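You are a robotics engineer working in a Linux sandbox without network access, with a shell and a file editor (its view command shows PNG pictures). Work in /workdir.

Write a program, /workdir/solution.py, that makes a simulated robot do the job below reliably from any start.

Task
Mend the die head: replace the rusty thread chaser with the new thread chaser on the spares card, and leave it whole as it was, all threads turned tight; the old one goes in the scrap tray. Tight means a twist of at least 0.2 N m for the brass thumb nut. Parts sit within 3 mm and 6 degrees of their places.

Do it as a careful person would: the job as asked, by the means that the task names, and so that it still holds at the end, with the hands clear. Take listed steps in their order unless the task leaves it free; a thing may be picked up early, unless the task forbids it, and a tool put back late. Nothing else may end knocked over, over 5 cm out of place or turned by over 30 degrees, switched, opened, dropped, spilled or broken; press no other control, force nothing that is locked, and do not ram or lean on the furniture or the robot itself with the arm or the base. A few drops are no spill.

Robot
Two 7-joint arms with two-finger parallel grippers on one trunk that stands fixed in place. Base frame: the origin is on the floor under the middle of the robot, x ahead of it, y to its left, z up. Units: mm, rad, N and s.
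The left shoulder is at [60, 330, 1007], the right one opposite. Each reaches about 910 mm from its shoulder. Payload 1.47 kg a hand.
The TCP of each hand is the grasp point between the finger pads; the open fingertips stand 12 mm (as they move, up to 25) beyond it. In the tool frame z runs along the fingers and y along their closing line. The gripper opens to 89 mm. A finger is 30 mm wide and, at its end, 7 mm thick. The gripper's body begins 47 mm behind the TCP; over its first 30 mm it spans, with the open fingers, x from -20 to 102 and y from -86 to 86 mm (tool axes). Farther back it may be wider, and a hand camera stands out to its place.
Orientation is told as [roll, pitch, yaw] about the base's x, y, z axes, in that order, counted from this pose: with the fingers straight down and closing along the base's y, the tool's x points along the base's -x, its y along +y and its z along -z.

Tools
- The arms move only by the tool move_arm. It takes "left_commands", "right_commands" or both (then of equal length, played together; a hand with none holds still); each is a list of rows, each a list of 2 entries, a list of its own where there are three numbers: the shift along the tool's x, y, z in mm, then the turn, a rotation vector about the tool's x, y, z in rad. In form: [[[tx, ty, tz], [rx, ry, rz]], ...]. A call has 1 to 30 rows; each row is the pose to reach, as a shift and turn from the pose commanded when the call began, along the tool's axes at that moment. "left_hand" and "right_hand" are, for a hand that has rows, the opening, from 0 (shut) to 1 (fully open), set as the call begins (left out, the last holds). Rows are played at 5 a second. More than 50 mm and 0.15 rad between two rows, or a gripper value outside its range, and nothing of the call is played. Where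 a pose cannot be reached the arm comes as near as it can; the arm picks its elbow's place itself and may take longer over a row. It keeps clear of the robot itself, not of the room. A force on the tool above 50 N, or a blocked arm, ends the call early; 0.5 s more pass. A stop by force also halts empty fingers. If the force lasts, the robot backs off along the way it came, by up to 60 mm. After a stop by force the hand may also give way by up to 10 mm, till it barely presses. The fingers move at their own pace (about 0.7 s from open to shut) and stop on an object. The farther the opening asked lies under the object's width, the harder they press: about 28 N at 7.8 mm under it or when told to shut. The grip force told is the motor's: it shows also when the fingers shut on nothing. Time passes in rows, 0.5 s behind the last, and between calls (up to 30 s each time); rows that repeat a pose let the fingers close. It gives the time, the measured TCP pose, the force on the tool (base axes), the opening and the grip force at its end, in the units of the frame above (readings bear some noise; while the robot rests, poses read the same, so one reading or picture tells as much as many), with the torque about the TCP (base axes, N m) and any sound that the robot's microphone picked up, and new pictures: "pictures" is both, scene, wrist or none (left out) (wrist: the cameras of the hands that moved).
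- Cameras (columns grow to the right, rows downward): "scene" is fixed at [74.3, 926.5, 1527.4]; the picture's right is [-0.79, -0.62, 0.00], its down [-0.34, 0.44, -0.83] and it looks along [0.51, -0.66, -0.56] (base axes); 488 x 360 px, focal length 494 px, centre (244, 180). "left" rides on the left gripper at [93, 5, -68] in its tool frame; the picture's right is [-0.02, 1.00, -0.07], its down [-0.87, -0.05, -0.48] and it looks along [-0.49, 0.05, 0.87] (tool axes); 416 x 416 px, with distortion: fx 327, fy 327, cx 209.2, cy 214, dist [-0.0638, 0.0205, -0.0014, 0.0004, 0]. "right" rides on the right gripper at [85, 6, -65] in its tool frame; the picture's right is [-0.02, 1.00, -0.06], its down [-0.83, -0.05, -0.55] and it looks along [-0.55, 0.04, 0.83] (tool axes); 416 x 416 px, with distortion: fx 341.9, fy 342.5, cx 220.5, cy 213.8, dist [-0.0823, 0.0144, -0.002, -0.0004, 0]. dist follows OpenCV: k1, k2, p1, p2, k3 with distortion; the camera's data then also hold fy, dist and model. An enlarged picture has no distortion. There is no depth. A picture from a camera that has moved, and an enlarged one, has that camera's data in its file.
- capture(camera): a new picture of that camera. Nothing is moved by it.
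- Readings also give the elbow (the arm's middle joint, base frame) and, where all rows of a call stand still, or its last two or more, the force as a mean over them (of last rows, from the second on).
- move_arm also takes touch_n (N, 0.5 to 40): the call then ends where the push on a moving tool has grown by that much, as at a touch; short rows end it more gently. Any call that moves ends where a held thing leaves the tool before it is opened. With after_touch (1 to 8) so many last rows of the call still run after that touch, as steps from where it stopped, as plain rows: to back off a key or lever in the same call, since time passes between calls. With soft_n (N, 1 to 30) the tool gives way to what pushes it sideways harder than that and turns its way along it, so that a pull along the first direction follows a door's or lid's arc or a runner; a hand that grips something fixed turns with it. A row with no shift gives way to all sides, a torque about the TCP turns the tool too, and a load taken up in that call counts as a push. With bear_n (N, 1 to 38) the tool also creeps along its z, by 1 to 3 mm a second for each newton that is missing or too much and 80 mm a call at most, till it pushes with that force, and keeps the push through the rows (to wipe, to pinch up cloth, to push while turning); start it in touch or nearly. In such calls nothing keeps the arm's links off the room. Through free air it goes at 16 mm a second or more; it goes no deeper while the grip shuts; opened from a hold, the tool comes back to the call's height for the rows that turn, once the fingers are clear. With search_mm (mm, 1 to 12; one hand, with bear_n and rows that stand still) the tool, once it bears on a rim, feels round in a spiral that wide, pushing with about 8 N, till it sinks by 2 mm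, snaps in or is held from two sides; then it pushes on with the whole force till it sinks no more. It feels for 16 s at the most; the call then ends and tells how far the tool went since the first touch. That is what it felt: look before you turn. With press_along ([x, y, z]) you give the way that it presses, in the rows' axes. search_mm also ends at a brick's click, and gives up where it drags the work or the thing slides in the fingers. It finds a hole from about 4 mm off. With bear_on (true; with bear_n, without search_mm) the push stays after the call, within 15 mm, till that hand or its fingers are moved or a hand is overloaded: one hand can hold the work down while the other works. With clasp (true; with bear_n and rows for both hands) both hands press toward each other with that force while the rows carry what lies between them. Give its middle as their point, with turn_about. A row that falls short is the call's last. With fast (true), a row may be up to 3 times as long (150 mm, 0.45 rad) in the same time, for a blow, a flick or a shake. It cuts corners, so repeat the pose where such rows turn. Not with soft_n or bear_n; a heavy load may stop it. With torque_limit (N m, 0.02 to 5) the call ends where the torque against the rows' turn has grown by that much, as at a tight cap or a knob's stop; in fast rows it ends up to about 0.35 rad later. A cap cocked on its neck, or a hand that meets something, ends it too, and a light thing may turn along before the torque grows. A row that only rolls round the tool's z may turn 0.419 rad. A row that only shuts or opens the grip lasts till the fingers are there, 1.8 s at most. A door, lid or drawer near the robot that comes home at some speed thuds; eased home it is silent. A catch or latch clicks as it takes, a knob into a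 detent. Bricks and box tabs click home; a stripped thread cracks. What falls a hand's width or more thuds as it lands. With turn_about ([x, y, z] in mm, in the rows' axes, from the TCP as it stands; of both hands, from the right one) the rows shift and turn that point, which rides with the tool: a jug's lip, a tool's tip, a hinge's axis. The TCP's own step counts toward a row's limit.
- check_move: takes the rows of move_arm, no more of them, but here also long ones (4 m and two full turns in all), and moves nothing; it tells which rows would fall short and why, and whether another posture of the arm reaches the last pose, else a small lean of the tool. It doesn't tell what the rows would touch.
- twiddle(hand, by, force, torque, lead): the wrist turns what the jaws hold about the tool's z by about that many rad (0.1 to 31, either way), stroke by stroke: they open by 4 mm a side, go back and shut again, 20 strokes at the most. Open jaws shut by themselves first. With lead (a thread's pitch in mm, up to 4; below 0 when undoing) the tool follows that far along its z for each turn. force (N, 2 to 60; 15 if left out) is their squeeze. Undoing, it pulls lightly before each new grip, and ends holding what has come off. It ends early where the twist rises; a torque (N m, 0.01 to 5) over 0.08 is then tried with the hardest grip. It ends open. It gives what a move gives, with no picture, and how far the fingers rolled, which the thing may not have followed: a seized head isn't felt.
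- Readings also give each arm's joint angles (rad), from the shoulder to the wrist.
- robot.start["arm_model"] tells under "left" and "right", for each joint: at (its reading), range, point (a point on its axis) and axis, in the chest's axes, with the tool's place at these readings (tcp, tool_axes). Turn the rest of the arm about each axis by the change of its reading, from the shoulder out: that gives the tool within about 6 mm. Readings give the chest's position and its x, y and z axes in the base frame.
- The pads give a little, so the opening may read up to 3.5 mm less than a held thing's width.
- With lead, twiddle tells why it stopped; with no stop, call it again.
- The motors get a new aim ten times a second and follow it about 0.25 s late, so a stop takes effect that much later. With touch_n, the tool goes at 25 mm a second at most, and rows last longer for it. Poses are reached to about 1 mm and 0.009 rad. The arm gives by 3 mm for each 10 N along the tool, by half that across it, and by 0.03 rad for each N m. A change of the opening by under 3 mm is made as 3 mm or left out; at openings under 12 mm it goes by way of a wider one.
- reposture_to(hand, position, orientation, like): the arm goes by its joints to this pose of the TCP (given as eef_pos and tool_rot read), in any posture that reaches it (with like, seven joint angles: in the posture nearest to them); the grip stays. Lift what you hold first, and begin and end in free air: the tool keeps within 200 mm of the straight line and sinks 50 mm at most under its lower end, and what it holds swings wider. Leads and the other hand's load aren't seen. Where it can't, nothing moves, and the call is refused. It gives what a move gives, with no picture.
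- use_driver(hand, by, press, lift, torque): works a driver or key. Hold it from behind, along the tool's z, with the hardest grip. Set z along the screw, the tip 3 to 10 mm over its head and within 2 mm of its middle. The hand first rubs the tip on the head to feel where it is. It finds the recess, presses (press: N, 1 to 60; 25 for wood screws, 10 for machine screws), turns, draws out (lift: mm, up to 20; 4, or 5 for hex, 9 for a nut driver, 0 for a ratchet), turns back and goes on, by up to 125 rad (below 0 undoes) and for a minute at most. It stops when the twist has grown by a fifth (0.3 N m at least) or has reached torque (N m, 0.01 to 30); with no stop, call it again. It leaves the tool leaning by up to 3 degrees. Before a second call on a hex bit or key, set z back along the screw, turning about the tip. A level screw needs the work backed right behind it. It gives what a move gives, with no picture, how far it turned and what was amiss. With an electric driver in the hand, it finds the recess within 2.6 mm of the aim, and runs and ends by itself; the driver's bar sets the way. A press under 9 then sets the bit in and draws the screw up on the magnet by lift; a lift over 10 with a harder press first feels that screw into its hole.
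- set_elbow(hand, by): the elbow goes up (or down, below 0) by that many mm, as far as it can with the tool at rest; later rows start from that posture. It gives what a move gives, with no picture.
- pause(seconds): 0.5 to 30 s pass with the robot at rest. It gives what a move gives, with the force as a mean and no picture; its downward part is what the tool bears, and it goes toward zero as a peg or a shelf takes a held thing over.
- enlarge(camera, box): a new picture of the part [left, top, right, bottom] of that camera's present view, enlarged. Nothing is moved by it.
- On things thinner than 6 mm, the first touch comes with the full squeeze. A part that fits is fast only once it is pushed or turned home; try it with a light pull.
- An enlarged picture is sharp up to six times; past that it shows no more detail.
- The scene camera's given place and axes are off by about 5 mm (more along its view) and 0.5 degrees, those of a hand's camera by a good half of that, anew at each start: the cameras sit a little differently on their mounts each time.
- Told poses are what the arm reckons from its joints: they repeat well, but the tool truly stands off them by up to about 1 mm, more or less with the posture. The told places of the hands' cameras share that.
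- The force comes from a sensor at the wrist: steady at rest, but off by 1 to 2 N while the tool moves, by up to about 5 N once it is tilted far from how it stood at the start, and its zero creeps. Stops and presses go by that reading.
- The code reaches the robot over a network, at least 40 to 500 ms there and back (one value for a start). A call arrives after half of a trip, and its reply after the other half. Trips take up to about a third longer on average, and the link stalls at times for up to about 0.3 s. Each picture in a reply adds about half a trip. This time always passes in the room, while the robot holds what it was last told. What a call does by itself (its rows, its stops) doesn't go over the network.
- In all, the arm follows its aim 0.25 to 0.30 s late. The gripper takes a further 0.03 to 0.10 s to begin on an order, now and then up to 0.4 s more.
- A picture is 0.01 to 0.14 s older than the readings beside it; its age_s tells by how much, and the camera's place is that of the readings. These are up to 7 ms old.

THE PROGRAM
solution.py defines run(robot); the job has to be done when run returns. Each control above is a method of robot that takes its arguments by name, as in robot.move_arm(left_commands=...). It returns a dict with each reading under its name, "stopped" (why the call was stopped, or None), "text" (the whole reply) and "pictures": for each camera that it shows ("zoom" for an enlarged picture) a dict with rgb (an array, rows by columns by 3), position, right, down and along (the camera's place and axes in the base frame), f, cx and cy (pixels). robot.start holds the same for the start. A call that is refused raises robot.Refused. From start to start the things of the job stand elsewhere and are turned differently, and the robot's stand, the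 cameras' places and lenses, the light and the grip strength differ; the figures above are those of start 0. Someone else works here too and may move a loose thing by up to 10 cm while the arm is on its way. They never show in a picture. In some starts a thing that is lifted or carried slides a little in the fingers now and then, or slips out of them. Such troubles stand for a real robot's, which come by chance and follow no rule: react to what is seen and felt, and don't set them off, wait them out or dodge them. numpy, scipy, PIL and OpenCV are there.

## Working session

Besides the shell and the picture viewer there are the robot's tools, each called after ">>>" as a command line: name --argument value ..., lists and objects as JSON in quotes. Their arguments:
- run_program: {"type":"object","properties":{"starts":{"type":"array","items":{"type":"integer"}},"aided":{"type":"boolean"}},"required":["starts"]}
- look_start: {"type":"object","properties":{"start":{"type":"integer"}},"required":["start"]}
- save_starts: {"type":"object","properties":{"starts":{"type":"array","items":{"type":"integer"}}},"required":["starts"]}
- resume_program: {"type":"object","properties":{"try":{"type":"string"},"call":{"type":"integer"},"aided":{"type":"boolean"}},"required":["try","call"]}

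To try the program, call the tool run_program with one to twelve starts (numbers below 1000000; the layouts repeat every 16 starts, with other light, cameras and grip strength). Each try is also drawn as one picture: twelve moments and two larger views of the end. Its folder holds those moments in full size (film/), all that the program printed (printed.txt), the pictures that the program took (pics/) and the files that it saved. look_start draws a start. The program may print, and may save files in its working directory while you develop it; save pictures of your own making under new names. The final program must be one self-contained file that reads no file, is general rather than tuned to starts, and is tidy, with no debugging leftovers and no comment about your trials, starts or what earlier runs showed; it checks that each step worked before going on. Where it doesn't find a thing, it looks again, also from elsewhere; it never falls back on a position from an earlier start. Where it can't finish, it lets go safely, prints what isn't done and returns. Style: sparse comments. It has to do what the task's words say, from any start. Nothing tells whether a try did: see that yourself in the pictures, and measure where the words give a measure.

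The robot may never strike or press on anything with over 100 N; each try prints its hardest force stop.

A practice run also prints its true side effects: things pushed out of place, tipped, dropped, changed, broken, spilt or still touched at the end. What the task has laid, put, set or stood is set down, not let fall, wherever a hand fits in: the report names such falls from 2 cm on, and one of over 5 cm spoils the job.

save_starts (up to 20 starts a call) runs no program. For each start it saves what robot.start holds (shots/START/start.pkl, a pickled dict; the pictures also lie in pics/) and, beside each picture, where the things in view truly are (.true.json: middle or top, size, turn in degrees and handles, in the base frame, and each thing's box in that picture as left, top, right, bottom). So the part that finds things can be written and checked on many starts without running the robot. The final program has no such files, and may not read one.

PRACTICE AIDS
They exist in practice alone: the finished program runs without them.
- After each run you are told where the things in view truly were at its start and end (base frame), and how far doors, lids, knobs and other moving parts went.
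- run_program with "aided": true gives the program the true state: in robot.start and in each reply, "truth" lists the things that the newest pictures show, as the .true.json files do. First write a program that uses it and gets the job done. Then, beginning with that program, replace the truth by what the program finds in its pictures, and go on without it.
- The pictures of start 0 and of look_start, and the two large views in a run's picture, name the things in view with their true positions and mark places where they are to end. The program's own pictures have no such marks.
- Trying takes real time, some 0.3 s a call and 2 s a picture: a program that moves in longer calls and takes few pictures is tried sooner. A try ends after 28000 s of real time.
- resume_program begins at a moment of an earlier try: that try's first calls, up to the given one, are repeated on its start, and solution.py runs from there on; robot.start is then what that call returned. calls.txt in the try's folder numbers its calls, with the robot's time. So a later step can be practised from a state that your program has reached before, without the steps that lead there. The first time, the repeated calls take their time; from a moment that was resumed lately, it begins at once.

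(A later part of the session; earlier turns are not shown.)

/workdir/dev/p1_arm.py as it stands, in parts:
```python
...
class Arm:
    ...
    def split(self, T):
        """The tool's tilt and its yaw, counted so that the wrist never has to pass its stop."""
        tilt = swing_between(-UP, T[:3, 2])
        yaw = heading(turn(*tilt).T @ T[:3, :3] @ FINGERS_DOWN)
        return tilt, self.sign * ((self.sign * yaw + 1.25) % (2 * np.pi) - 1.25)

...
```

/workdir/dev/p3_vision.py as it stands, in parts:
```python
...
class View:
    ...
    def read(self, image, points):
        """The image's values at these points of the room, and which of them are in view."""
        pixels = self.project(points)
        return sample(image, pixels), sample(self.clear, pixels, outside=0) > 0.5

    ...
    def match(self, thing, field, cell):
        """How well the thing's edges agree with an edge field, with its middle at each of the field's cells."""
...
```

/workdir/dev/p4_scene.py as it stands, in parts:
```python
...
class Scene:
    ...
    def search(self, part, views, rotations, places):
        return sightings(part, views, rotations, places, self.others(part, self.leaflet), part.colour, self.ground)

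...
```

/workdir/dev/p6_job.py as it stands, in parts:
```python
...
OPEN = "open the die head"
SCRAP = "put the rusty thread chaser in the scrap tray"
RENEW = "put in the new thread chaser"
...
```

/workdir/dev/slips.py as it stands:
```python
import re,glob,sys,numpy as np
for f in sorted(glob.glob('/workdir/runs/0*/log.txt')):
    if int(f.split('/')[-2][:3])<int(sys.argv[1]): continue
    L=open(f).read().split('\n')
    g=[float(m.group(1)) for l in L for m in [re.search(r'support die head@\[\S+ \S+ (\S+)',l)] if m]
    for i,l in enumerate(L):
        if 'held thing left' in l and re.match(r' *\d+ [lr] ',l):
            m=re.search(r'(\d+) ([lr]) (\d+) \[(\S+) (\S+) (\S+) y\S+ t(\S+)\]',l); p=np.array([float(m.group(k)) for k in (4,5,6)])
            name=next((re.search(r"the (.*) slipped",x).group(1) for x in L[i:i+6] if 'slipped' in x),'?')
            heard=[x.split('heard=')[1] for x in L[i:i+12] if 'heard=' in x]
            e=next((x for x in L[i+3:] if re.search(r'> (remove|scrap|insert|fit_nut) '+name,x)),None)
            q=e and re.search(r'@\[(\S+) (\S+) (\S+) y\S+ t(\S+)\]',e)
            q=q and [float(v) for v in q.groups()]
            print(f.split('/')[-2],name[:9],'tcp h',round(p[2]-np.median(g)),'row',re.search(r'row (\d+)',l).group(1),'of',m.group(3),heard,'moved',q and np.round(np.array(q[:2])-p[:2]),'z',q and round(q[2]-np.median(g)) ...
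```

```bash
cd /workdir/runs; cat > ../dev/ins.py <<'E'
import re,glob,sys
for f in sorted(glob.glob(f'/workdir/runs/{sys.argv[1]}*/log.txt')):
    L=open(f).read().split('\n'); o=[]
    z=lambda l: float(re.search(r'\[\S+ \S+ (\S+) y',l).group(1))
    for i,l in enumerate(L):
        if '> offer' in l: name=l.split()[2][:5]
        if '< offer' in l and name!='thumb':
            b=z(L[i-1])-float(l.split()[2]); out=[]
            for x in L[i+2:i+9]:
                if re.match(r' *\d+ [lr] ',x): out.append(round(z(x)-b,1))
                elif '< push' in x: break
            o.append(f'{name} {out}')
    print(f[14:26],*o)
E
python3 ../dev/ins.py 037; python3 ../dev/slips.py 37; n=$(grep -n '> take new' 037_start143/log.txt | head -1 | cut -d: -f1); sed -n "$((n-2)),$((n+75))p" 037_start143/log.txt | grep -v -E "> check_slide|track_head|> carry|joints allow" | sed -E 's/^ +//; s/ j \[[^]]*\]//; s/thread chaser//; s/, .press_along[^}]*//' | cut -c1-190
```

```text
037_start137 new [-1.1] cover [-0.8]
037_start140 new [8.8, -0.8, -0.8] cover [-0.5]
037_start141 new [0.1] cover [0.8]
037_start142 new [10.1, -0.4, -0.4] cover [0.4]
037_start143 new [9.3, 4.8, 4.7, 4.8, 4.8] new [8.5, 4.4, 4.4, 4.2, 4.3] new [4.8, 4.7, 4.7, 5.1, 5.1] new [9.2, -0.5, -0.5] cover [0.8]
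037_start144 new [-0.2] cover [0.5]
037_start137 thumb nut tcp h 115 row 5 of 12 [] moved [23. 23.] z 63 tilt 0.0
037_start137 cover tcp h 87 row 8 of 11 [] moved [ 8. -4.] z 20 tilt 23.8
037_start137 rusty thr tcp h 82 row 5 of 5 [] moved [ 2. -0.] z 25 tilt 0.0
037_start140 new threa tcp h 105 row 11 of 24 [] moved [-27. -70.] z 18 tilt 180.0
465 r 10 [793.2 -116.7 761.7 y-145.2 t134.8] e [-0.1  0.   0.2] F [-0.4 -0.7  0.1] M 0.03 w 18.4 0.0 {'touch_n': 5}  
467 r 1 [793.2 -116.6 761.8 y-145.2 t134.7] e [-0.1  0.1  0.3] F [-0.5 -0.5  0.3] M 0.01 w 11.2 16.2   
> take new @[809.5 -105.5 730.3 y-145.2 t0.0]
look 41
469 r 5 [792.9 -116.4 779.9 y-145.2 t134.8] e [-0.4  0.3  0.4] F [-0.6 -0.7 -0.4] M 0.02 w 11.2 15.7 {'touch_n': 25}  
470 r 1 [792.9 -117.0 791.7 y-145.2 t134.8] e [-0.4 -0.3  0.7] F [-0.5 -0.7 -0.4] M 0.03 w 11.2 16.0   
472 r 7 [730.4 -105.9 791.2 y-175.1 t134.9] e [ 0.1 -0.   0.2] F [ 1.5 -0.6 -1.4] M 0.07 w 11.2 16.3   
look 42
support new @[750.0 -103.9 759.8 y-174.8 t0.3] s0.952 (v42) 0.84
support new @[750.7 -103.8 755.8 y-174.8 t1.5] s0.952 (v42) 0.91
support new @[750.4 -103.8 754.9 y-174.8 t0.8] s0.952 (v42) 0.92
support new @[750.3 -103.9 754.4 y-174.8 t0.5] s0.952 (v42) 0.91
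> set_down [749.7 -104.2 729.1 y-175.0 t0.0]
473 r 1 [730.6 -105.6 794.4 y-174.7 t135.4] e [0.4 0.3 0.8] F [ 1.7 -0.8 -1.3] M 0.09 w 11.2 15.6   
477 r 18 [730.4 -105.1 761.9 y-174.8 t135.0] e [0. 0. 0.] F [ 1.9 -0.7  0.1] M 0.08 w 11.2 16.1 {'touch_n': 3.5} row 17 (right hand): the force on the tool changed by as much as 
> release new @[750.2 -103.3 725.6 y-175.0 t0.0]
478 r 1 [729.6 -105.8 762.0 y-175.0 t135.7] e [-0.8 -0.7  0.1] F [ 1.7 -0.6 -0.7] M 0.06 w 19.2 0.0   
479 r 4 [730.4 -105.5 781.2 y-175.0 t135.7] e [ 0.  -0.4  0.4] F [ 1.8 -0.9 -0.9] M 0.1 w 19.2 0.1 {'touch_n': 15}  
< set_down True cpu 0.0
> check_standing new @[750.2 -103.3 725.6 y-175.0 t0.0]
481 r 6 [731.3 -106.0 861.0 y-175.0 t135.7] e [ 0.9 -0.9 -0.1] F [ 1.6 -0.6 -0.6] M 0.06 w 19.2 0.1   
482 r 2 [688.5 -109.5 860.6 y-175.5 t135.7] e [ 0.3 -0.6 -0.5] F [ 1.7 -0.6 -1. ] M 0.06 w 31.2 0.0   
look 43
support new @[750.6 -103.3 725.4 y-175.1 t0.0] s0.952 (v43) 0.86
> retire
490 r 25 [411.0 -339.2 1003.6 y-17.3 t179.6] e [1.  0.8 3.6] F [-0.1  0.4 -0.4] M -0.03 w 31.2 0.0   
> pick new @[750.6 -103.3 725.4 y-175.1 t0.0] (left,G[4.3 0.0 40.1 y-0.0 t145.6]w11.0h6.0,[617.8 162.0 753.6 y107.3 t0.0])
> reach_for new @[750.6 -103.3 725.4 y-175.1 t0.0] left G[4.3 0.0 40.1 y-0.0 t145.6]w11.0h6.0
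> retire
495 l 4 [560.0 342.3 1000.9 y17.2 t179.6] e [0.  2.3 0.9] F [ 0.2 -0.1 -0.5] M 0.0 w 26.4 0.1   
501 l 26 [713.2 -105.0 864.2 y-174.8 t145.7] e [0.6 1.6 3.1] F [ 0.6 -0.6  0.1] M 0.08 w 26.4 0.2   
look 44
support new @[750.0 -103.0 725.7 y-174.9 t0.0] s0.952 (v44) 0.91
504 l 8 [745.8 -102.6 784.9 y-174.9 t145.6] e [0.  0.8 3.1] F [ 0.3 -0.1 -0.3] M 0.05 w 14.4 0.1   
look 45
support new @[750.0 -103.0 726.2 y-174.6 t0.0] s0.952 (v45) 0.75
506 l 4 [745.9 -102.4 785.0 y-174.4 t145.6] e [0.2 1.  2.7] F [ 0.6 -0.6  0. ] M 0.09 w 14.4 0.0 {'touch_n': 5}  
507 l 3 [746.0 -102.6 782.7 y-174.4 t145.6] e [0.4 1.4 2. ] F [ 0.3 -0.3 -0.2] M 0.05 w 14.4 0.0 {'touch_n': 5}  
509 l 8 [745.6 -102.8 767.1 y-174.4 t145.7] e [-0.1  0.6  0.8] F [ 0.1 -0.3 -0.1] M 0.07 w 14.4 0.1 {'touch_n': 5}  
511 l 3 [745.6 -102.8 767.3 y-174.4 t145.7] e [-0.2  0.9  1.4] F [ 0.1 -0.3  0.1] M 0.06 w 14.4 0.1 {'touch_n': 5}  
512 l 3 [746.3 -103.8 766.2 y-174.4 t145.6] e [0.4 0.3 0.9] F [ 0.4 -0.4 -0.3] M 0.07 w 14.4 0.0 {'touch_n': 5}  
513 l 1 [746.3 -103.9 766.1 y-174.4 t145.6] e [ 0.6 -0.5 -0.2] F [ 0.5 -0.6 -0.6] M 0.07 w 11.2 18.7   
> take new @[750.0 -103.0 726.2 y-174.6 t0.0]
look 46
515 l 5 [746.3 -103.6 783.8 y-174.4 t145.7] e [ 0.6 -0.2 -0.5] F [ 0.4 -0.2 -1. ] M 0.04 w 11.2 18.4 {'touch_n': 25}  
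< fetch [617.8 162.0 753.6 y107.3 t0.0] cpu 1.2
> offer new @[750.0 -103.4 743.4 y-174.6 t0.0] 37.75
516 l 1 [745.8 -103.6 800.1 y-174.6 t145.6] e [ 0.1 -0.2  0.2] F [ 0.1 -0.3 -0.3] M 0.06 w 11.2 18.6   
521 l 23 [617.4 165.7 827.8 y107.2 t145.7] e [0.8 0.1 1. ] F [ 0.1 -0.3 -0.9] M 0.03 w 11.2 18.4   
look 47
look 48
support new @[618.6 161.6 787.2 y107.3 t0.0] s0.952 (v48) 0.82
support new @[618.1 163.1 790.9 y107.3 t4.9] s0.952 (v48) 0.93
support new @[618.1 163.2 790.6 y107.3 t4.8] s0.952 (v48) 0.92
support new @[618.3 162.4 784.0 y107.3 t1.1] s0.952 (v48) 0.82
support die head@[625.7 135.5 729.1 y62.4 t0.0] s0.952 (v47) 0.89
524 l 3 [616.6 166.1 811.6 y107.1 t141.0] e [ 0.5 -0.3  0.2] F [ 0.  -0.1 -0.9] M 0.02 w 11.2 18.0   
look 49
look 50
support new @[618.2 161.2 775.7 y107.3 t0.0] s0.952 (v50) 0.94
support new @[618.2 161.3 776.0 y107.3 t0.0] s0.952 (v50) 0.94
support new @[618.1 161.4 775.8 y107.3 t0.0] s0.952 (v50) 0.94
support new @[618.1 161.4 775.5 y107.3 t0.0] s0.952 (v50) 0.93
support die head@[625.7 135.6 729.3 y62.3 t0.0] s0.952 (v47,v49) 0.88
526 l 2 [616.5 166.2 806.0 y107.1 t141.0] e [ 0.5 -0.2  0.4] F [ 0.4 -0.2 -0.8] M -0.01 w 11.2 18.1   
527 l 4 [616.5 166.2 806.0 y107.1 t141.0] e [ 0.5 -0.2  0.4] F [ 0.6 -0.2 -0.9] M -0.02 w 11.2 18.0 {'touch_n': 5}  
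528 l 3 [616.6 166.3 805.8 y107.5 t140.9] e [ 0.8 -0.3  0.4] F [ 0.6 -0.1 -0.6] M -0.02 w 11.2 18.2 {'touch_n': 5}  
530 l 3 [616.5 166.3 805.8 y107.5 t140.9] e [ 1.1 -0.3  0.5] F [ 0.4 -0.1 -0.7] M 0.0 w 11.2 18.2 {'touch_n': 5}  
531 l 3 [616.0 167.1 805.5 y107.0 t140.6] e [0.8 0.4 0.3] F [ 0.4 -0.4 -0.6] M -0.01 w 11.2 18.2 {'touch_n': 5}  
```

```bash
cd /workdir/dev && wc -l p*.py && cat p5_hands.py
```

```text
  239 p1_arm.py
  320 p2_shapes.py
  273 p3_vision.py
  331 p4_scene.py
  457 p5_hands.py
  307 p6_job.py
    8 pk.py
 1935 total


# ---------------------------------------------------------------- moving and looking

class Mover:
    """Brings one arm at a time over the bench, and finds things with its camera."""

    def __init__(self, robot):
        self.robot, self.scene = robot, Scene()
        self.arms = [Arm(robot, "left"), Arm(robot, "right")]
        self.held = self.in_hand = None
        self.variety, self.chance = 0.0, np.random.default_rng(0)  # so that a second try differs from the first

    def above(self, T):
        return shifted(T, UP * max(self.scene.ground + TRAVEL_HEIGHT - T[2, 3], 0))

    def behind(self, T):
        """A pose at travelling height from which the camera sees what lies at T."""
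        return self.above(T @ pose((0, 0, -60)))

    def strain(self, arm, T, opening, *touched, most=np.inf):
        """How awkward it is to work at this pose; infinite if it cannot be done, or not with less than `most`."""
        tilt, yaw = arm.split(T)
        spare = min(arm.spare_reach(T), arm.spare_reach(self.above(T)))
        strain = 4 * length(tilt) + 0.25 * abs(arm.sign * yaw - 0.4) + 1.5 * np.exp(-spare / 40)
        strain += 0.3 * (arm is not self.arm)
        gap = self.scene.clearance(T, opening, self.held, *touched) if spare > 0 and strain < most else 0
        return strain + np.exp(-gap / 4) + self.variety * self.chance.random() if gap > 0.5 else np.inf

    def move(self, path, opening=None, **options):
        stop = self.arm.follow(path, opening, **options)
        self.check_hold()
        if stop:
            raise Trouble(f"the {self.arm.side} arm was stopped on its way ({stop})")
        if path and apart(self.arm.pose, path[-1], 6, 0.08) > 1:
            raise Trouble(f"the {self.arm.side} arm fell short")

    def check_hold(self):
        if self.held:
            self.held.pose = self.arm.pose @ self.in_hand
            if not self.arm.is_gripping:
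                part, self.held = self.held, None
                raise Trouble(f"the {part.name} slipped out of the fingers")

    def skim(self, path):
        """Sets each pose of a path just so high that the hand and its load clear what stands on the bench."""
        scene, part = self.scene, self.held
        load = np.concatenate([part.corners * part.scale * [k, k, 1] for k in (1, 0.75, 0.5, 0.25)])
        points = np.r_[hand_points(self.arm.opening), apply(self.in_hand, load)]
        relief = np.maximum(scene.relief(part), scene.ground + 18) + 12
        clouds = [apply(T, points) for T in path]
        lifts = [(relief[scene.grid.index(cloud)] - cloud[:, 2]).max() for cloud in clouds]
        heights = np.array(path)[:, 2, 3] + lifts
        steps = abs(np.subtract.outer(np.arange(len(path)), np.arange(len(path))))
        heights = (heights - 16 * np.maximum(steps - 1, 0)).max(1)
        return [shifted(T, UP * (height - T[2, 3])) for T, height in zip(path, heights)]

    def travel(self, arm, T, opening=None):
        """Up, then across to T, by a detour toward the robot if the straight way is not free. A load is kept low."""
        if arm is not self.arm:
            self.retire()
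            self.arm = arm
        if arm.at_rest:  # straight ahead first: close to the shoulder, a turn of the hand may flip the arm's posture
            self.move(arm.line(arm.aim, shifted(arm.rest, [150, 0, 0])))
        start = self.above(arm.aim)
        for back in (0, 30, 60, 100, 160, 0):
            corners = [start, *(shifted(P, [-back, 0, 0.3 * back]) for P in (start, T) if back), T]
            path = [start] + [P for a, b in zip(corners, corners[1:]) for P in arm.line(a, b, 14 if self.held else 45)]
            path = self.skim(path) if self.held else path
            if all(self.scene.clearance(P, arm.opening, self.held) > 0 and arm.spare_reach(P, rolled=False) > -3
                   for P in path[1:-1]):
                break
        if abs(path[0][2, 3] - arm.aim[2, 3]) > 1:
            self.move(arm.line(arm.aim, path[0], 16))
        arm.lift_elbow()
        self.move(path[1:] + path[-1:], opening)

    def retire(self):
        if not self.arm.at_rest:
            try:
                self.travel(self.arm, self.arm.rest)
            except Trouble:
                if self.arm.pose[2, 3] < self.scene.ground + TRAVEL_HEIGHT - 10:
                    raise
            self.arm.unwind()

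    def look(self, at=None, half=0.0):
        """A picture of the whole view, or of what lies within `half` mm of a point."""
        arm, lens = self.arm, self.arm.lens
        size = np.array(lens["rgb"].shape[1::-1])
        box = np.r_[0, 0, size]
        if at is not None:
            p = apply(inverse(arm.pose @ arm.bracket), at)
            reach = min(lens["f"] * half / p[2], size.min() / 2)
            centre = np.clip(lens["f"] * p[:2] / p[2] + [lens["cx"], lens["cy"]], reach, size - reach)
            box = np.r_[centre - reach, centre + reach]
        picture = self.robot.enlarge(camera=arm.side, box=[int(round(value)) for value in box])["pictures"]["zoom"]
        return View(picture, arm, self.scene.bench_points(), self.held and self.held.at(arm.pose @ self.in_hand))

    def face(self, at, back, swing, arms, opening):
        """Aims a camera at a point `back` mm beyond the TCP, with the wrist swung outward by about `swing`."""
        options = []
        for arm, extra, lean in product(arms, (0, 0.4, -0.4, -0.8), np.arange(0, 0.8, 0.1)):
            bearing = np.arctan2(*(at - arm.shoulder)[1::-1])
            yaw = bearing + arm.sign * (swing + extra)
            axes = turn(lean * np.sin(bearing), -lean * np.cos(bearing)) @ hand_axes(yaw)
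            T = pose(at - axes @ [88 - 0.5 * (back + 67), 0, back], axes)
            options.append((self.strain(arm, T, FULL_OPENING) + abs(extra), arm, T))
        strain, arm, T = min(options, key=lambda option: option[0])
        if np.isfinite(strain):
            self.travel(arm, T, opening)
        return np.isfinite(strain)

    def look_round(self, at, back, half, swings=(0.0, 1.1, 2.2), openings=(80, 80, 80)):
        """Pictures of a place from several sides."""
        views = []
        for swing, opening in zip(swings, openings):
            if self.face(at, back, swing, [self.arm] if views else self.arms, opening):
                views.append(self.look(at, half))
        return views

    def look_at_head(self, **options):
        views = self.look_round(self.scene.body.world([0, 0, 48]), 90, **options)
        if not views:
            raise Trouble("no camera can be brought to the die head")
        return views

    def sweep(self, places, openings=(80, 14, 50)):
        """Pictures from high over the bench's front edge, at these values of y."""
        views = []
        for arm in sorted(self.arms, key=lambda arm: arm is not self.arm):
            for y, opening in zip(sorted(places, key=lambda y: -arm.sign * y)[:len(places) // 2], openings):
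                self.travel(arm, pose((570 if arm.sign * y > -20 else 520, y, 995), hand_axes(0.0)), opening)
                views.append(self.look())
        return views

    def calibrate(self, views):
        for arm, reach in product(self.arms, (8, 2)):
            fit([view for view in views if view.arm is arm], {}, reach=reach, calibrate=True)

    def survey(self):
        views = self.sweep(np.clip(self.scene.body.position[1], -140, 140) + np.array([-270, -160, -55, 55, 160, 270]))
        self.scene.map_bench(views)
        return views

    def find_head(self):
        for places in ((-170, -50, 50, 170), (-330, -220, -110, 110, 220, 330)):
            views = self.sweep(places)
            self.calibrate(views)
            if self.scene.find_head(views):
                return
        raise Missing("the die head was not found")

    def measure_head(self):
        """Close pictures from three sides give the head's scale, the bench's height and the nuts' heights."""
        scene, head = self.scene, self.scene.head()
        views = self.look_at_head(half=150, openings=(80, 55, 30))
        for reach in (5, 1.5):
            fit(views, {head: doubt(4, 5, 0.05, scale=0.03)}, reach=reach, calibrate=True)
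        if support(head, views) < 0.55:
            raise Trouble("the die head does not look as expected")
        scene.set_head(head)
        fit(views, {scene.cover: doubt(1, 0.2), **dict.fromkeys(scene.nuts, doubt(0.5, 2))}, [scene.body], reach=2)

    def check_head(self):
        """Close pictures of the die head, which is looked for anew if it has been moved."""
        for _ in range(2):
            views = self.look_at_head(half=80, swings=(0.2, 1.5))
            if self.scene.track_head(views):
                return views
            self.find_head()
        raise Trouble("the die head cannot be made out")

    def spot(self, part, place, swings):
        """Whether close pictures show the part near this place; if it lies off their middle, new ones are taken."""
        scene, before = self.scene, part.pose
        for _ in range(3):
            at = np.r_[place[:2], (scene.relief(part)[scene.grid.index(place)] + scene.ground) / 2 + 10]
            views = self.look_round(at, 125, part.radius + 48, swings)
            if len(views) < 2 or not scene.discover(part, views, at):
                break
            if length(part.middle[:2] - at[:2]) < 30:
                return True
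            place = part.middle
        part.pose = before
        return False

    def locate(self, part, overview=None):
        """Looks closely where the part was last, then wherever on the bench it seems to be, then on the die head."""
        scene = self.scene

        def places(overview):
            if part.pose is not None:
                yield part.middle
            yield from scene.likely_places(part, overview or self.survey())
            if part.pose is not None:
                yield scene.body.position

        for swings, overview in (((0.0, 1.1, 2.2), overview), ((2.6, 1.6, 0.5), None)):
            if any(self.spot(part, place, swings) for place in places(overview)):
                return scene.note(part)
        raise Missing(f"the {part.name} was not found")


# ---------------------------------------------------------------- handling

class Plan(NamedTuple):
    arm: Arm
    grasp: Grasp
    goal: np.ndarray


class Handler(Mover):
    """Picks parts up and sets them down."""

    def __init__(self, robot):
        super().__init__(robot)
        self.grasp = None
        self.in_vain = []  # tool poses at which a grasp has failed

    def risk(self, part, grasp):
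        """High for a grasp that holds little of the part, or is like those that have failed."""
        T = part.pose @ grasp.tool
        return 8 * np.exp(-grasp.hold / 2) + sum(2 / (1 + apart(T, tried, 8, 0.25) ** 2) for tried in self.in_vain)

    def picks(self, part, grasps, arms=None):
        """The grasps that can be made where the part lies, as (strain, arm, grasp)."""
        for grasp, arm in product(grasps, arms or self.arms):
            strain = self.strain(arm, part.pose @ grasp.tool, grasp.opening, part)
            if np.isfinite(strain):
                yield strain + self.risk(part, grasp), arm, grasp

    def plan(self, part, picks, goals, suits=bool):
        """The easiest way to take the part to one of the poses that `goals` gives for a stance, or None."""
        least, best, suited = np.inf, None, {}
        for picking, arm, grasp in sorted(picks, key=lambda option: option[0]):
            if picking + 0.5 > least:
                break
            placing = partial(self.strain, arm, most=least - picking)
            options = [(picking + placing(P @ grasp.tool, grasp.opening, part), P) for P in goals(grasp.stance)]
            for strain, goal in sorted(options, key=lambda option: option[0]):
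                key = goal[:3, 2:].round(2).tobytes() if part.is_round else goal.tobytes()
                if strain < least and key not in suited:
                    suited[key] = suits(part.at(goal))
                if strain < least and suited[key]:
                    least, best = strain, Plan(arm, grasp, goal)
        return best

    def way_out(self, part, T):
        """The shift along the pads that takes the fingers at T up and clear of the part."""
        along = UP - T[2, 1] * T[:3, 1]
        return along / along[2] * (part.heights.max() - apply(T, finger_points(self.grasp.opening))[:, 2].min() + 8)

    def reach_for(self, part, arm, grasp):
        """Brings the open fingers round the part, looking twice on the way down."""
        self.travel(arm, self.behind(part.pose @ grasp.tool), grasp.opening + 12)
        self.grasp, views = grasp, [self.look(part.middle, part.radius + 25)]
        if not self.scene.track(part, views):
            raise Trouble(f"the {part.name} is not where it was")
        out = self.way_out(part, part.pose @ grasp.tool)
        near = shifted(part.pose @ grasp.tool, out)
        self.move(arm.line(arm.aim, self.above(near)) + arm.line(self.above(near), near, 15) + [near], grasp.opening)
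        views.append(self.look(part.middle, part.radius + 15))
        if not self.scene.track(part, views):
            raise Trouble(f"the {part.name} is no longer under the hand")
        if arm.settle(shifted(part.pose @ grasp.tool, out), 1.0) or arm.settle(part.pose @ grasp.tool, 0.8):
            raise Trouble(f"the fingers met something beside the {part.name}")

    def shut_on(self, part, hard=False):
        """The full squeeze is only for turning: it would shoot a slipping part away."""
        arm, width = self.arm, self.grasp.width
        arm.grip(0 if hard else width - SQUEEZE)
        if not arm.is_gripping and not hard:
            arm.grip(width - SQUEEZE - 3)
        if not arm.is_gripping or abs(arm.opening - width) > 3.5:
            raise Trouble(f"the fingers missed the {part.name}")

    def take(self, part):
        """Notes how the gripped part sits in the hand; the jaws have centred and squared it."""
        view, tool = self.look(part.middle, part.radius + 12), self.grasp.tool
        off = (inverse(view.tool) @ part.pose @ tool)[:3, 3] * [1, 0, 1]
        part.pose = view.tool @ pose(off) @ inverse(tool)
        spread = np.array([1.2, 0, 0.3, 0, 0, 0.04 * (part is self.scene.cover), 0])
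        fit([view], {part: spread}, self.scene.others(part, self.scene.leaflet), reach=2, frame=view.tool[:3, :3])
        self.held, self.in_hand = part, inverse(view.tool) @ part.pose
        if part in self.scene.mounted:
            self.scene.mounted.remove(part)

    def pick(self, part, plan):
        arm = plan.arm
        self.in_vain.append(part.pose @ plan.grasp.tool)
        self.reach_for(part, arm, plan.grasp)
        self.shut_on(part)
        self.take(part)
        self.move(arm.line(arm.aim, shifted(arm.aim, 18 * UP), 4), touch_n=25)
        self.in_vain.pop()

    def check_slide(self):
        """Looks at the held part and notes how it now sits, should it have slid."""
        part = self.held
        view = self.look(part.middle, part.radius + 14)
        part.pose = view.tool @ self.in_hand
        spread = np.array([1.5, 0, 3, 0, 0.06, 0.02 * (part is self.scene.cover), 0])
        twins = [part.at(shifted(part.pose, -way * UP)) for way in (0, 3, 6)]
        for twin in twins:
            fit([view], {twin: spread}, reach=3, frame=view.tool[:3, :3])
        proofs = [support(part, [view]) + 0.05] + [support(twin, [view]) for twin in twins]
        if max(proofs) < 0.45:
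            raise Trouble(f"the {part.name} does not sit in the fingers as it should")
        part.pose = [part, *twins][np.argmax(proofs)].pose
        self.in_hand = inverse(view.tool) @ part.pose

    def carry(self, goal):
        """Takes the held part to above the goal."""
        self.travel(self.arm, self.above(goal @ inverse(self.in_hand)))

    def release(self, part):
        arm = self.arm
        arm.grip(self.grasp.opening)
        self.held = None
        self.move(arm.line(arm.aim, shifted(arm.aim, self.way_out(part, arm.aim)), 5), touch_n=15)

    def set_down(self, goal, tolerance=3.5):
        """Lowers the held part to the goal and lets go, unless it is held up above it."""
        arm, part, T = self.arm, self.held, goal @ inverse(self.in_hand)
        self.move(arm.line(arm.aim, shifted(T, 28 * UP), 12))
        touched = arm.touch_down(28, beyond=9)
        self.check_hold()
        if not touched or arm.pose[2, 3] > T[2, 3] + tolerance:
            return False
        part.pose = pose(part.position, goal[:3, :3])
        self.release(part)
        return True

    def check_standing(self, part):
        """Looks whether the part has stayed as it was set down; if not, it is found anew."""
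        self.travel(self.arm, self.behind(self.arm.aim), self.grasp.opening + 12)
        if not self.scene.track(part, [self.look(part.middle, part.radius + 25)]):
            self.locate(part)

    def park(self):
        """Sets the held part down on a free spot of the bench."""
        arm, part, tolerance = self.arm, self.held, 3.5

        def effort(goal):
            T = goal @ inverse(self.in_hand)
            swing = length(rotvec((inverse(arm.aim) @ T)[:3, :3]))
            return self.strain(arm, shifted(T, 2 * UP), self.grasp.opening) + 0.4 * swing

        for spot in self.scene.free_spots(part):
            goal = min(part.placements(spot, self.grasp.stance), key=effort)
            if np.isfinite(effort(goal)):
                self.carry(goal)
                try:
                    self.check_slide()
                except Trouble:
                    tolerance += 10
                if self.set_down(goal, tolerance):
                    return self.check_standing(part)
                tolerance += 4
        raise Trouble(f"there is no place to put the {part.name} down")

    def ways_up(self, part, spots, route, most_risk, gain):
        """Plans that take the part to one of these spots, at least `gain` nearer to upright; the most upright first."""
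        def suits(twin):
            here = np.r_[twin.middle[:2], self.scene.ground]
            return bool(route(twin)) or any(self.ways_up(twin, [here], bool, 3, 0.1))

        for stance in part.stances:
            if tilt_of(stance) < tilt_of(part.stance) - gain:
                grasps = [grasp for grasp in part.grasps(stance) if self.risk(part, grasp) < most_risk]
                picks = list(self.picks(part, grasps))
                plans = (self.plan(part, picks, partial(part.placements, spot), suits) for spot in spots)
                yield from filter(None, plans)

    def restand(self, part, route):
        """Moves the part to a free spot from which it can go on, as near to upright as one grasp allows."""
        spots = self.scene.free_spots(part) + self.scene.free_spots(part, 70)
        plan = next(chain.from_iterable(self.ways_up(part, spots, route, risk, -0.1) for risk in (3, 9)), None)
        if not plan:
            self.drag(part)
            return self.locate(part)
        self.pick(part, plan)
        self.carry(plan.goal)
        self.check_slide()
        if not self.set_down(plan.goal):
            raise Trouble(f"something is in the way of the {part.name}")
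        self.check_standing(part)

    def drag(self, part):
        """Sets the shut fingertips on a part that cannot be gripped where it lies, and draws it into the open."""
        scene, top = self.scene, np.r_[part.world(part.pinches[0].point)[:2], part.heights.max()]
        others, rims = scene.others(part), part.world(part.rims)

        def room(way):
            gaps = [min(thing.gap(rims + share * way).min() for thing in others) for share in (0.2, 1)]
            return min(*gaps, scene.inland[scene.grid.index(top + way)] - 25) + 0.2 * gaps[1]

        poses = [pose(top - axes[:, 2] * tip_reach(0), axes) for axes in starmap(hand_axes, product(YAWS, LEANS))]
        options = [(self.strain(arm, T, 0, part), arm, T) for arm, T in product(self.arms, poses)]
        strain, arm, T = min(options, key=lambda option: option[0])
        if not np.isfinite(strain):
            raise Trouble(f"neither hand can get at the {part.name}")
        self.travel(arm, self.above(T), 0)
        self.move(arm.line(arm.aim, shifted(T, 14 * UP), 15))
        if arm.touch_down(14):
            arm.shift(max(level(circle(25), 0), key=room), 2.5, bear_n=5)
        self.move(arm.line(arm.aim, shifted(arm.aim, 20 * UP), 5))

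    def fetch(self, part, route):
        """Picks the part up by the plan that `route` gives for it; as long as there is none, it is stood elsewhere."""
        for _ in range(6):
            plan = route(part)
            if plan:
                self.pick(part, plan)
                return plan.goal
            self.restand(part, route)
            self.retire()
        raise Trouble(f"no grasp takes the {part.name} to its place")

    def offer(self, part, rim):
        """Lines the held part up over its seat, its foot just above `rim`; gives the way down to the seat."""
        scene, arm = self.scene, self.arm
        self.carry(scene.seat(part))
        views, depth = [], rim * part.scale - (scene.seat(part)[2, 3] - scene.ground)
        for gap in (10, 4):
            views.append(self.look())
            self.check_slide()
            if not scene.track_head(views, scene.seat(part) if part in scene.chasers else None):
                raise Trouble("the die head is not where it was")
            T = shifted(scene.seat(part) @ inverse(self.in_hand), (depth + gap) * UP)
            self.move(arm.line(arm.aim, T, 8) + [T])
        stop = arm.settle(T)
        self.check_hold()
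        if stop:
            raise Trouble(f"the {part.name} met something above its seat")
        return depth + gap

    def push_home(self, depth):
        """Lowers the held part by this way and tells whether it got there; where it catches, it is wiggled in."""
        arm = self.arm
        bottom, down = arm.aim[2, 3] - depth, (-arm.aim[2, :3]).tolist()

        def sink():
            self.check_hold()
            arm.follow([shifted(arm.aim, -way * UP) for way in np.arange(1, arm.aim[2, 3] - bottom + 10)], touch_n=4)
            self.check_hold()
            return arm.pose[2, 3] < bottom + 2.5

        if sink():
            return True
        arm.follow(wiggle(arm.aim), bear_n=4, press_along=down)
        if sink():
            return True
        arm.play(STILL * 5, bear_n=7, search_mm=2.5, press_along=down)
        return sink()
```

```bash
cd /workdir/dev && cat p6_job.py
```

```text
# ---------------------------------------------------------------- the job

OPEN = "open the die head"
SCRAP = "put the rusty thread chaser in the scrap tray"
RENEW = "put in the new thread chaser"
CLOSE = "put the cover back"
FASTEN = "screw both thumb nuts tight"


class Repair(Handler):
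    """The steps of the job."""

    def attempt(self, step, part=None):
        """Runs a step until it works; after a mishap the hand is freed and the part is found anew."""
        for mishaps in range(9):
            self.variety = 0.3 * mishaps
            try:
                if mishaps:
                    self.free_hand()
                self.retire()
                if mishaps and part:
                    self.check_head()
                    self.locate(part)
                return step(part) if part else step()
            except Missing:
                raise
            except (Trouble, self.robot.Refused) as trouble:
                print(f"mishap: {trouble}")
        raise Trouble("too many mishaps")

    def free_hand(self):
        arm = self.arm
        arm.play(STILL * 3)
        arm.aim = arm.pose
        self.check_hold()
        if self.held:
            self.park()
        elif arm.is_gripping:
            arm.grip(arm.opening + 6)

    def plan_strokes(self, nut):
        """The arm, its lean and the widest range of yaw through which it can turn the nut on its stud."""
        seat, best = upright(*self.scene.seat(nut)[:3, 3]), (-np.inf,)
        for arm, lean in product(self.arms, (0, 0.1, 0.2, 0.3)):
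            yaws = arm.sign * np.arange(-1.0, 3.2, 0.1)
            grasps = [nut.grasp(yaw, lean) for yaw in yaws]
            strains = np.array([self.strain(arm, seat @ grasp.tool, grasp.opening, nut) for grasp in grasps])
            runs, count = ndimage.label(np.isfinite(strains))
            handy = any(self.picks(nut, nut.usual_grasps([lean]), [arm]))
            for run in range(1, count + 1):
                chosen = np.flatnonzero(runs == run)[:29]
                merit = 2 * np.log(len(chosen)) + 1.5 * handy - strains[chosen].mean()
                if len(chosen) > 6 and merit > best[0]:
                    best = merit, arm, lean, *sorted(yaws[chosen[[0, -1]]])
        if len(best) == 1:
            raise Trouble("neither hand can turn the thumb nut")
        return best[1:]

    def rolls(self, nut, by, lead=0.0, step=0.4):
        """The tool's path for a turn about the nut's axis that rises by `lead` mm a turn."""
        start, axis = self.arm.aim, nut.position
        upright_tool = length(start[:2, 2]) < 0.03
        angles = np.linspace(0, by, int(np.ceil(abs(by) / min(step, 0.4 if upright_tool else 0.14))) + 1)
        if upright_tool:
            path = [start @ pose(rotation=turn(z=-angle)) for angle in angles]
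        else:
            path = [upright(*axis, angle) @ shifted(start, -axis) for angle in angles]
        return [shifted(T, UP * lead * angle / (2 * np.pi)) for T, angle in zip(path, angles)]

    def is_free(self):
        """Pulls lightly at the gripped nut, and goes back."""
        arm, start = self.arm, self.arm.aim
        height = arm.pose[2, 3]
        arm.shift(3 * UP, 1.5)
        free = arm.pose[2, 3] - height > 2.0
        arm.go(start, 1.5)
        return free

    def regrip(self, nut, yaw, lean, hard=True):
        """Lets go of the nut and comes round to this yaw; the side force that ends shows where the nut's axis is."""
        arm = self.arm
        force = arm.reading("force")
        arm.grip(self.grasp.opening)
        force = (force - arm.reading("force")) * [1, 1, 0]
        nut.pose = shifted(nut.pose, np.clip(0.06 * force, -0.6, 0.6))
        self.grasp = nut.grasp(yaw, lean)
        T = nut.pose @ self.grasp.tool
        self.move(self.rolls(nut, yaw - arm.split(arm.aim)[1]) + [T, T])
        self.shut_on(nut, hard)

    def unscrew(self, nut):
        arm, lean, first, last = self.plan_strokes(nut)
        rise, thread_end = PITCH * (last - first) / (2 * np.pi), self.scene.body.world([0, 0, STUD_TOP - 3.5])[2]
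        nut.pose = upright(*nut.position)
        self.reach_for(nut, arm, nut.grasp(first, lean))
        self.shut_on(nut, hard=True)
        for _ in range(int(12 * PITCH / rise)):
            self.move(self.rolls(nut, last - first, PITCH))
            nut.pose = shifted(nut.pose, rise * UP)
            if nut.position[2] > thread_end and self.is_free():
                start = arm.aim
                if not arm.shift(8 * UP, 2, touch_n=8):
                    nut.pose = upright(*nut.position + 8 * UP, last - first)
                    return self.take(nut)
                arm.go(start, 2)
            self.regrip(nut, first, lean, hard=nut.position[2] + rise < thread_end)
        raise Trouble("the thumb nut does not come off")

    def remove(self, part):
        """Takes a nut or the cover off and stands it on the bench."""
        scene = self.scene
        if part in scene.nuts and part in scene.mounted:
            self.unscrew(part)
            self.park()
        for _ in range(6):
            if scene.is_aside(part):
                return
            self.retire()
            self.restand(part, scene.is_aside)
        raise Trouble(f"the {part.name} does not come to stand")

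    def find_rusty(self):
        scene, views = self.scene, self.check_head()
        fit(views, dict.fromkeys(scene.chasers, doubt(0.5, 0.2, 0.02)), [scene.body], reach=1.5)
        warmth = []
        for chaser in scene.chasers:
            top = chaser.world(Grid((0, 0), (10, 3), 1).at(CHASER_HEIGHT))
            warmth.append(np.median(blend(views, [view.tint[..., 0] - view.tint[..., 1] for view in views], top)))
        if max(warmth) < sorted(warmth)[-2] + 0.2:
            raise Trouble("none of the thread chasers looks rusty")
        rusty = scene.rusty = scene.chasers[np.argmax(warmth)]
        rusty.name, rusty.colour = "rusty thread chaser", "rust"

    def scrap(self, rusty):
        scene = self.scene
        if not scene.tray:
            self.survey()
        if not scene.tray:
            raise Trouble("the scrap tray was not found")
        if scene.is_scrapped(rusty):
            return
        floor = scene.tray.world([0, 0, TRAY_FLOOR])
        goal = self.fetch(rusty, lambda twin: self.plan(twin, self.picks(twin, twin.grasps(twin.stance)),
                                                        partial(twin.placements, floor)))
        self.carry(goal)
        view = self.look()
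        red, seen = view.read(np.float32(view.looks("red")), floor + Grid((0, 0), 22, 2).at(0))
        if red[seen].sum() < 0.8 * max(seen.sum(), 1):
            scene.tray = None
            raise Trouble("the scrap tray is not where it was")
        self.check_slide()
        if not self.set_down(goal, 7):
            raise Trouble("the rusty thread chaser did not reach the tray's floor")
        self.check_standing(rusty)
        if not scene.is_scrapped(rusty):
            raise Trouble("the rusty thread chaser does not lie in the tray")

    def check_scrap(self, rusty):
        """Looks whether the old chaser still lies in the tray, and puts it back if not."""
        self.locate(rusty)
        if not self.scene.is_scrapped(rusty):
            self.survey()
            self.retire()
            self.scrap(rusty)

    def check_seated(self, part):
        scene, views = self.scene, self.check_head()
        if not scene.recognise(part, part.at(part.pose), views, tilt=0.02) or not scene.is_seated(part):
            raise Trouble(f"the {part.name} does not sit right")

    def insert(self, part):
        """Puts the new chaser into its pocket, or the cover over the studs."""
        scene = self.scene
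        if part in scene.mounted:
            return
        self.fetch(part, lambda twin: self.plan(twin, self.picks(twin, twin.usual_grasps()),
                                                lambda stance: [scene.seat(part)]))
        for _ in range(3):
            if self.push_home(self.offer(part, STUD_TOP if part is scene.cover else BODY_TOP)):
                part.pose = scene.seat(part)
                scene.note(part)
                self.release(part)
                return self.check_seated(part)
        raise Trouble(f"the {part.name} does not go home")

    def fit_nut(self, nut):
        scene = self.scene
        if nut in scene.mounted and not scene.is_seated(nut):
            self.remove(nut)
        arm, lean, last, first = self.plan_strokes(nut)
        if nut in scene.mounted:
            nut.pose = upright(*nut.position)
            self.reach_for(nut, arm, nut.grasp(first, lean))
        else:
            self.fetch(nut, lambda twin: self.plan(twin, self.picks(twin, twin.usual_grasps([lean]), [arm]),
                                                   partial(twin.placements, scene.seat(nut)[:3, 3])))
            _, yaw = arm.split(scene.seat(nut) @ inverse(self.in_hand))
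            self.in_hand = self.in_hand @ upright(0, 0, 0, yaw - first)
            self.offer(nut, STUD_TOP)
            touched = arm.touch_down(4, beyond=7)
            self.check_hold()
            if not touched:
                raise Trouble("the thumb nut missed its stud")
            nut.pose, self.held = upright(*scene.seat(nut)[:2, 3], nut.position[2]), None
            scene.mounted.append(nut)
            arm.shift(-1.5 * UP)
            self.run_down(nut, lean, first, last)
        self.tighten(nut, lean, first, last)
        self.check_seated(nut)

    def run_down(self, nut, lean, first, last):
        arm, lowest, caught = self.arm, self.scene.seat(nut)[2, 3], False
        for stroke in range(int(11 * 2 * np.pi / (first - last))):
            lead = PITCH * (nut.position[2] > lowest + 0.3)
            if arm.follow(self.rolls(nut, last - first, lead), torque_limit=0.15):
                return
            nut.pose = shifted(nut.pose, UP * lead * (last - first) / (2 * np.pi))
            caught = caught or not self.is_free()
            if not caught and stroke * (first - last) > 12:
                break
            self.regrip(nut, first, lean)
        raise Trouble("the thumb nut does not run down its thread")

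    def tighten(self, nut, lean, first, last):
        """Turns the seated nut on in small steps until the twist is well over what is asked."""
        arm, twist = self.arm, 0.0
        for _ in range(3):
            self.regrip(nut, first, lean)
            zero, twists = arm.reading("moment")[2], []
            for _ in range(min(int((first - last) / 0.08), 16)):
                self.move(self.rolls(nut, -0.08, step=0.04))
                twists.append(arm.reading("moment")[2] - zero)
                if twists[-1] > 1.6 * TIGHT:
                    break
            twist = max(twists)
            if twist > 1.2 * TIGHT:
                break
        self.release(nut)
        if twist < 1.2 * TIGHT:
            raise Trouble("the thumb nut does not come tight")

    def take_stock(self):
        """Finds the die head, the tray and the new chaser."""
        self.scene = Scene()
        self.find_head()
        views = self.survey()
        self.calibrate(views)
        self.measure_head()
        self.scene.map_bench(views, anew=True)
        self.locate(self.scene.spare, views)

    def manages(self, step, part):
        """Attempts a step that the others can do without, and tells whether it worked."""
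        try:
            self.attempt(step, part)
        except Trouble as trouble:
            print(f"given up: {trouble}")
            self.stand_down()
            return False
        return True

    def mend(self, done):
        """Does the job, and notes for each stage whether it is done."""
        for arm in self.arms:
            arm.unwind()
        self.attempt(self.take_stock)
        scene = self.scene
        for part in (*scene.nuts, scene.cover):
            self.attempt(self.remove, part)
        done[OPEN] = True
        self.attempt(self.find_rusty)
        done[SCRAP] = self.manages(self.scrap, scene.rusty)
        if scene.rusty in scene.mounted:
            raise Trouble("the rusty thread chaser is still in its pocket")
        scene.chasers[scene.chasers.index(scene.rusty)] = scene.spare
        for stage, part in ((RENEW, scene.spare), (CLOSE, scene.cover)):
            self.attempt(self.insert, part)
            done[stage] = True
        done[FASTEN] = all([self.manages(self.fit_nut, nut) for nut in scene.nuts])
        done[SCRAP] = self.manages(self.check_scrap, scene.rusty)

    def stand_down(self):
        """Puts down what is still held, at worst right where it is, and takes the hand away."""
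        try:
            self.free_hand()
        except (Trouble, self.robot.Refused):
            if self.held:
                self.arm.touch_down(self.held.heights.min() - self.scene.ground)
                self.release(self.held)
        self.retire()


def run(robot):
    repair = Repair(robot)
    done = dict.fromkeys((OPEN, SCRAP, RENEW, CLOSE, FASTEN), False)
    try:
        repair.mend(done)
    except (Trouble, robot.Refused) as trouble:
        print(f"stopped: {trouble}")
    to_do = [stage for stage in done if not done[stage]]
    print(f"not done: {', '.join(to_do)}" if to_do else "done: the die head is mended")
    try:
        repair.stand_down()
    except (Trouble, robot.Refused) as trouble:
        print(f"the hand is not clear: {trouble}")
```

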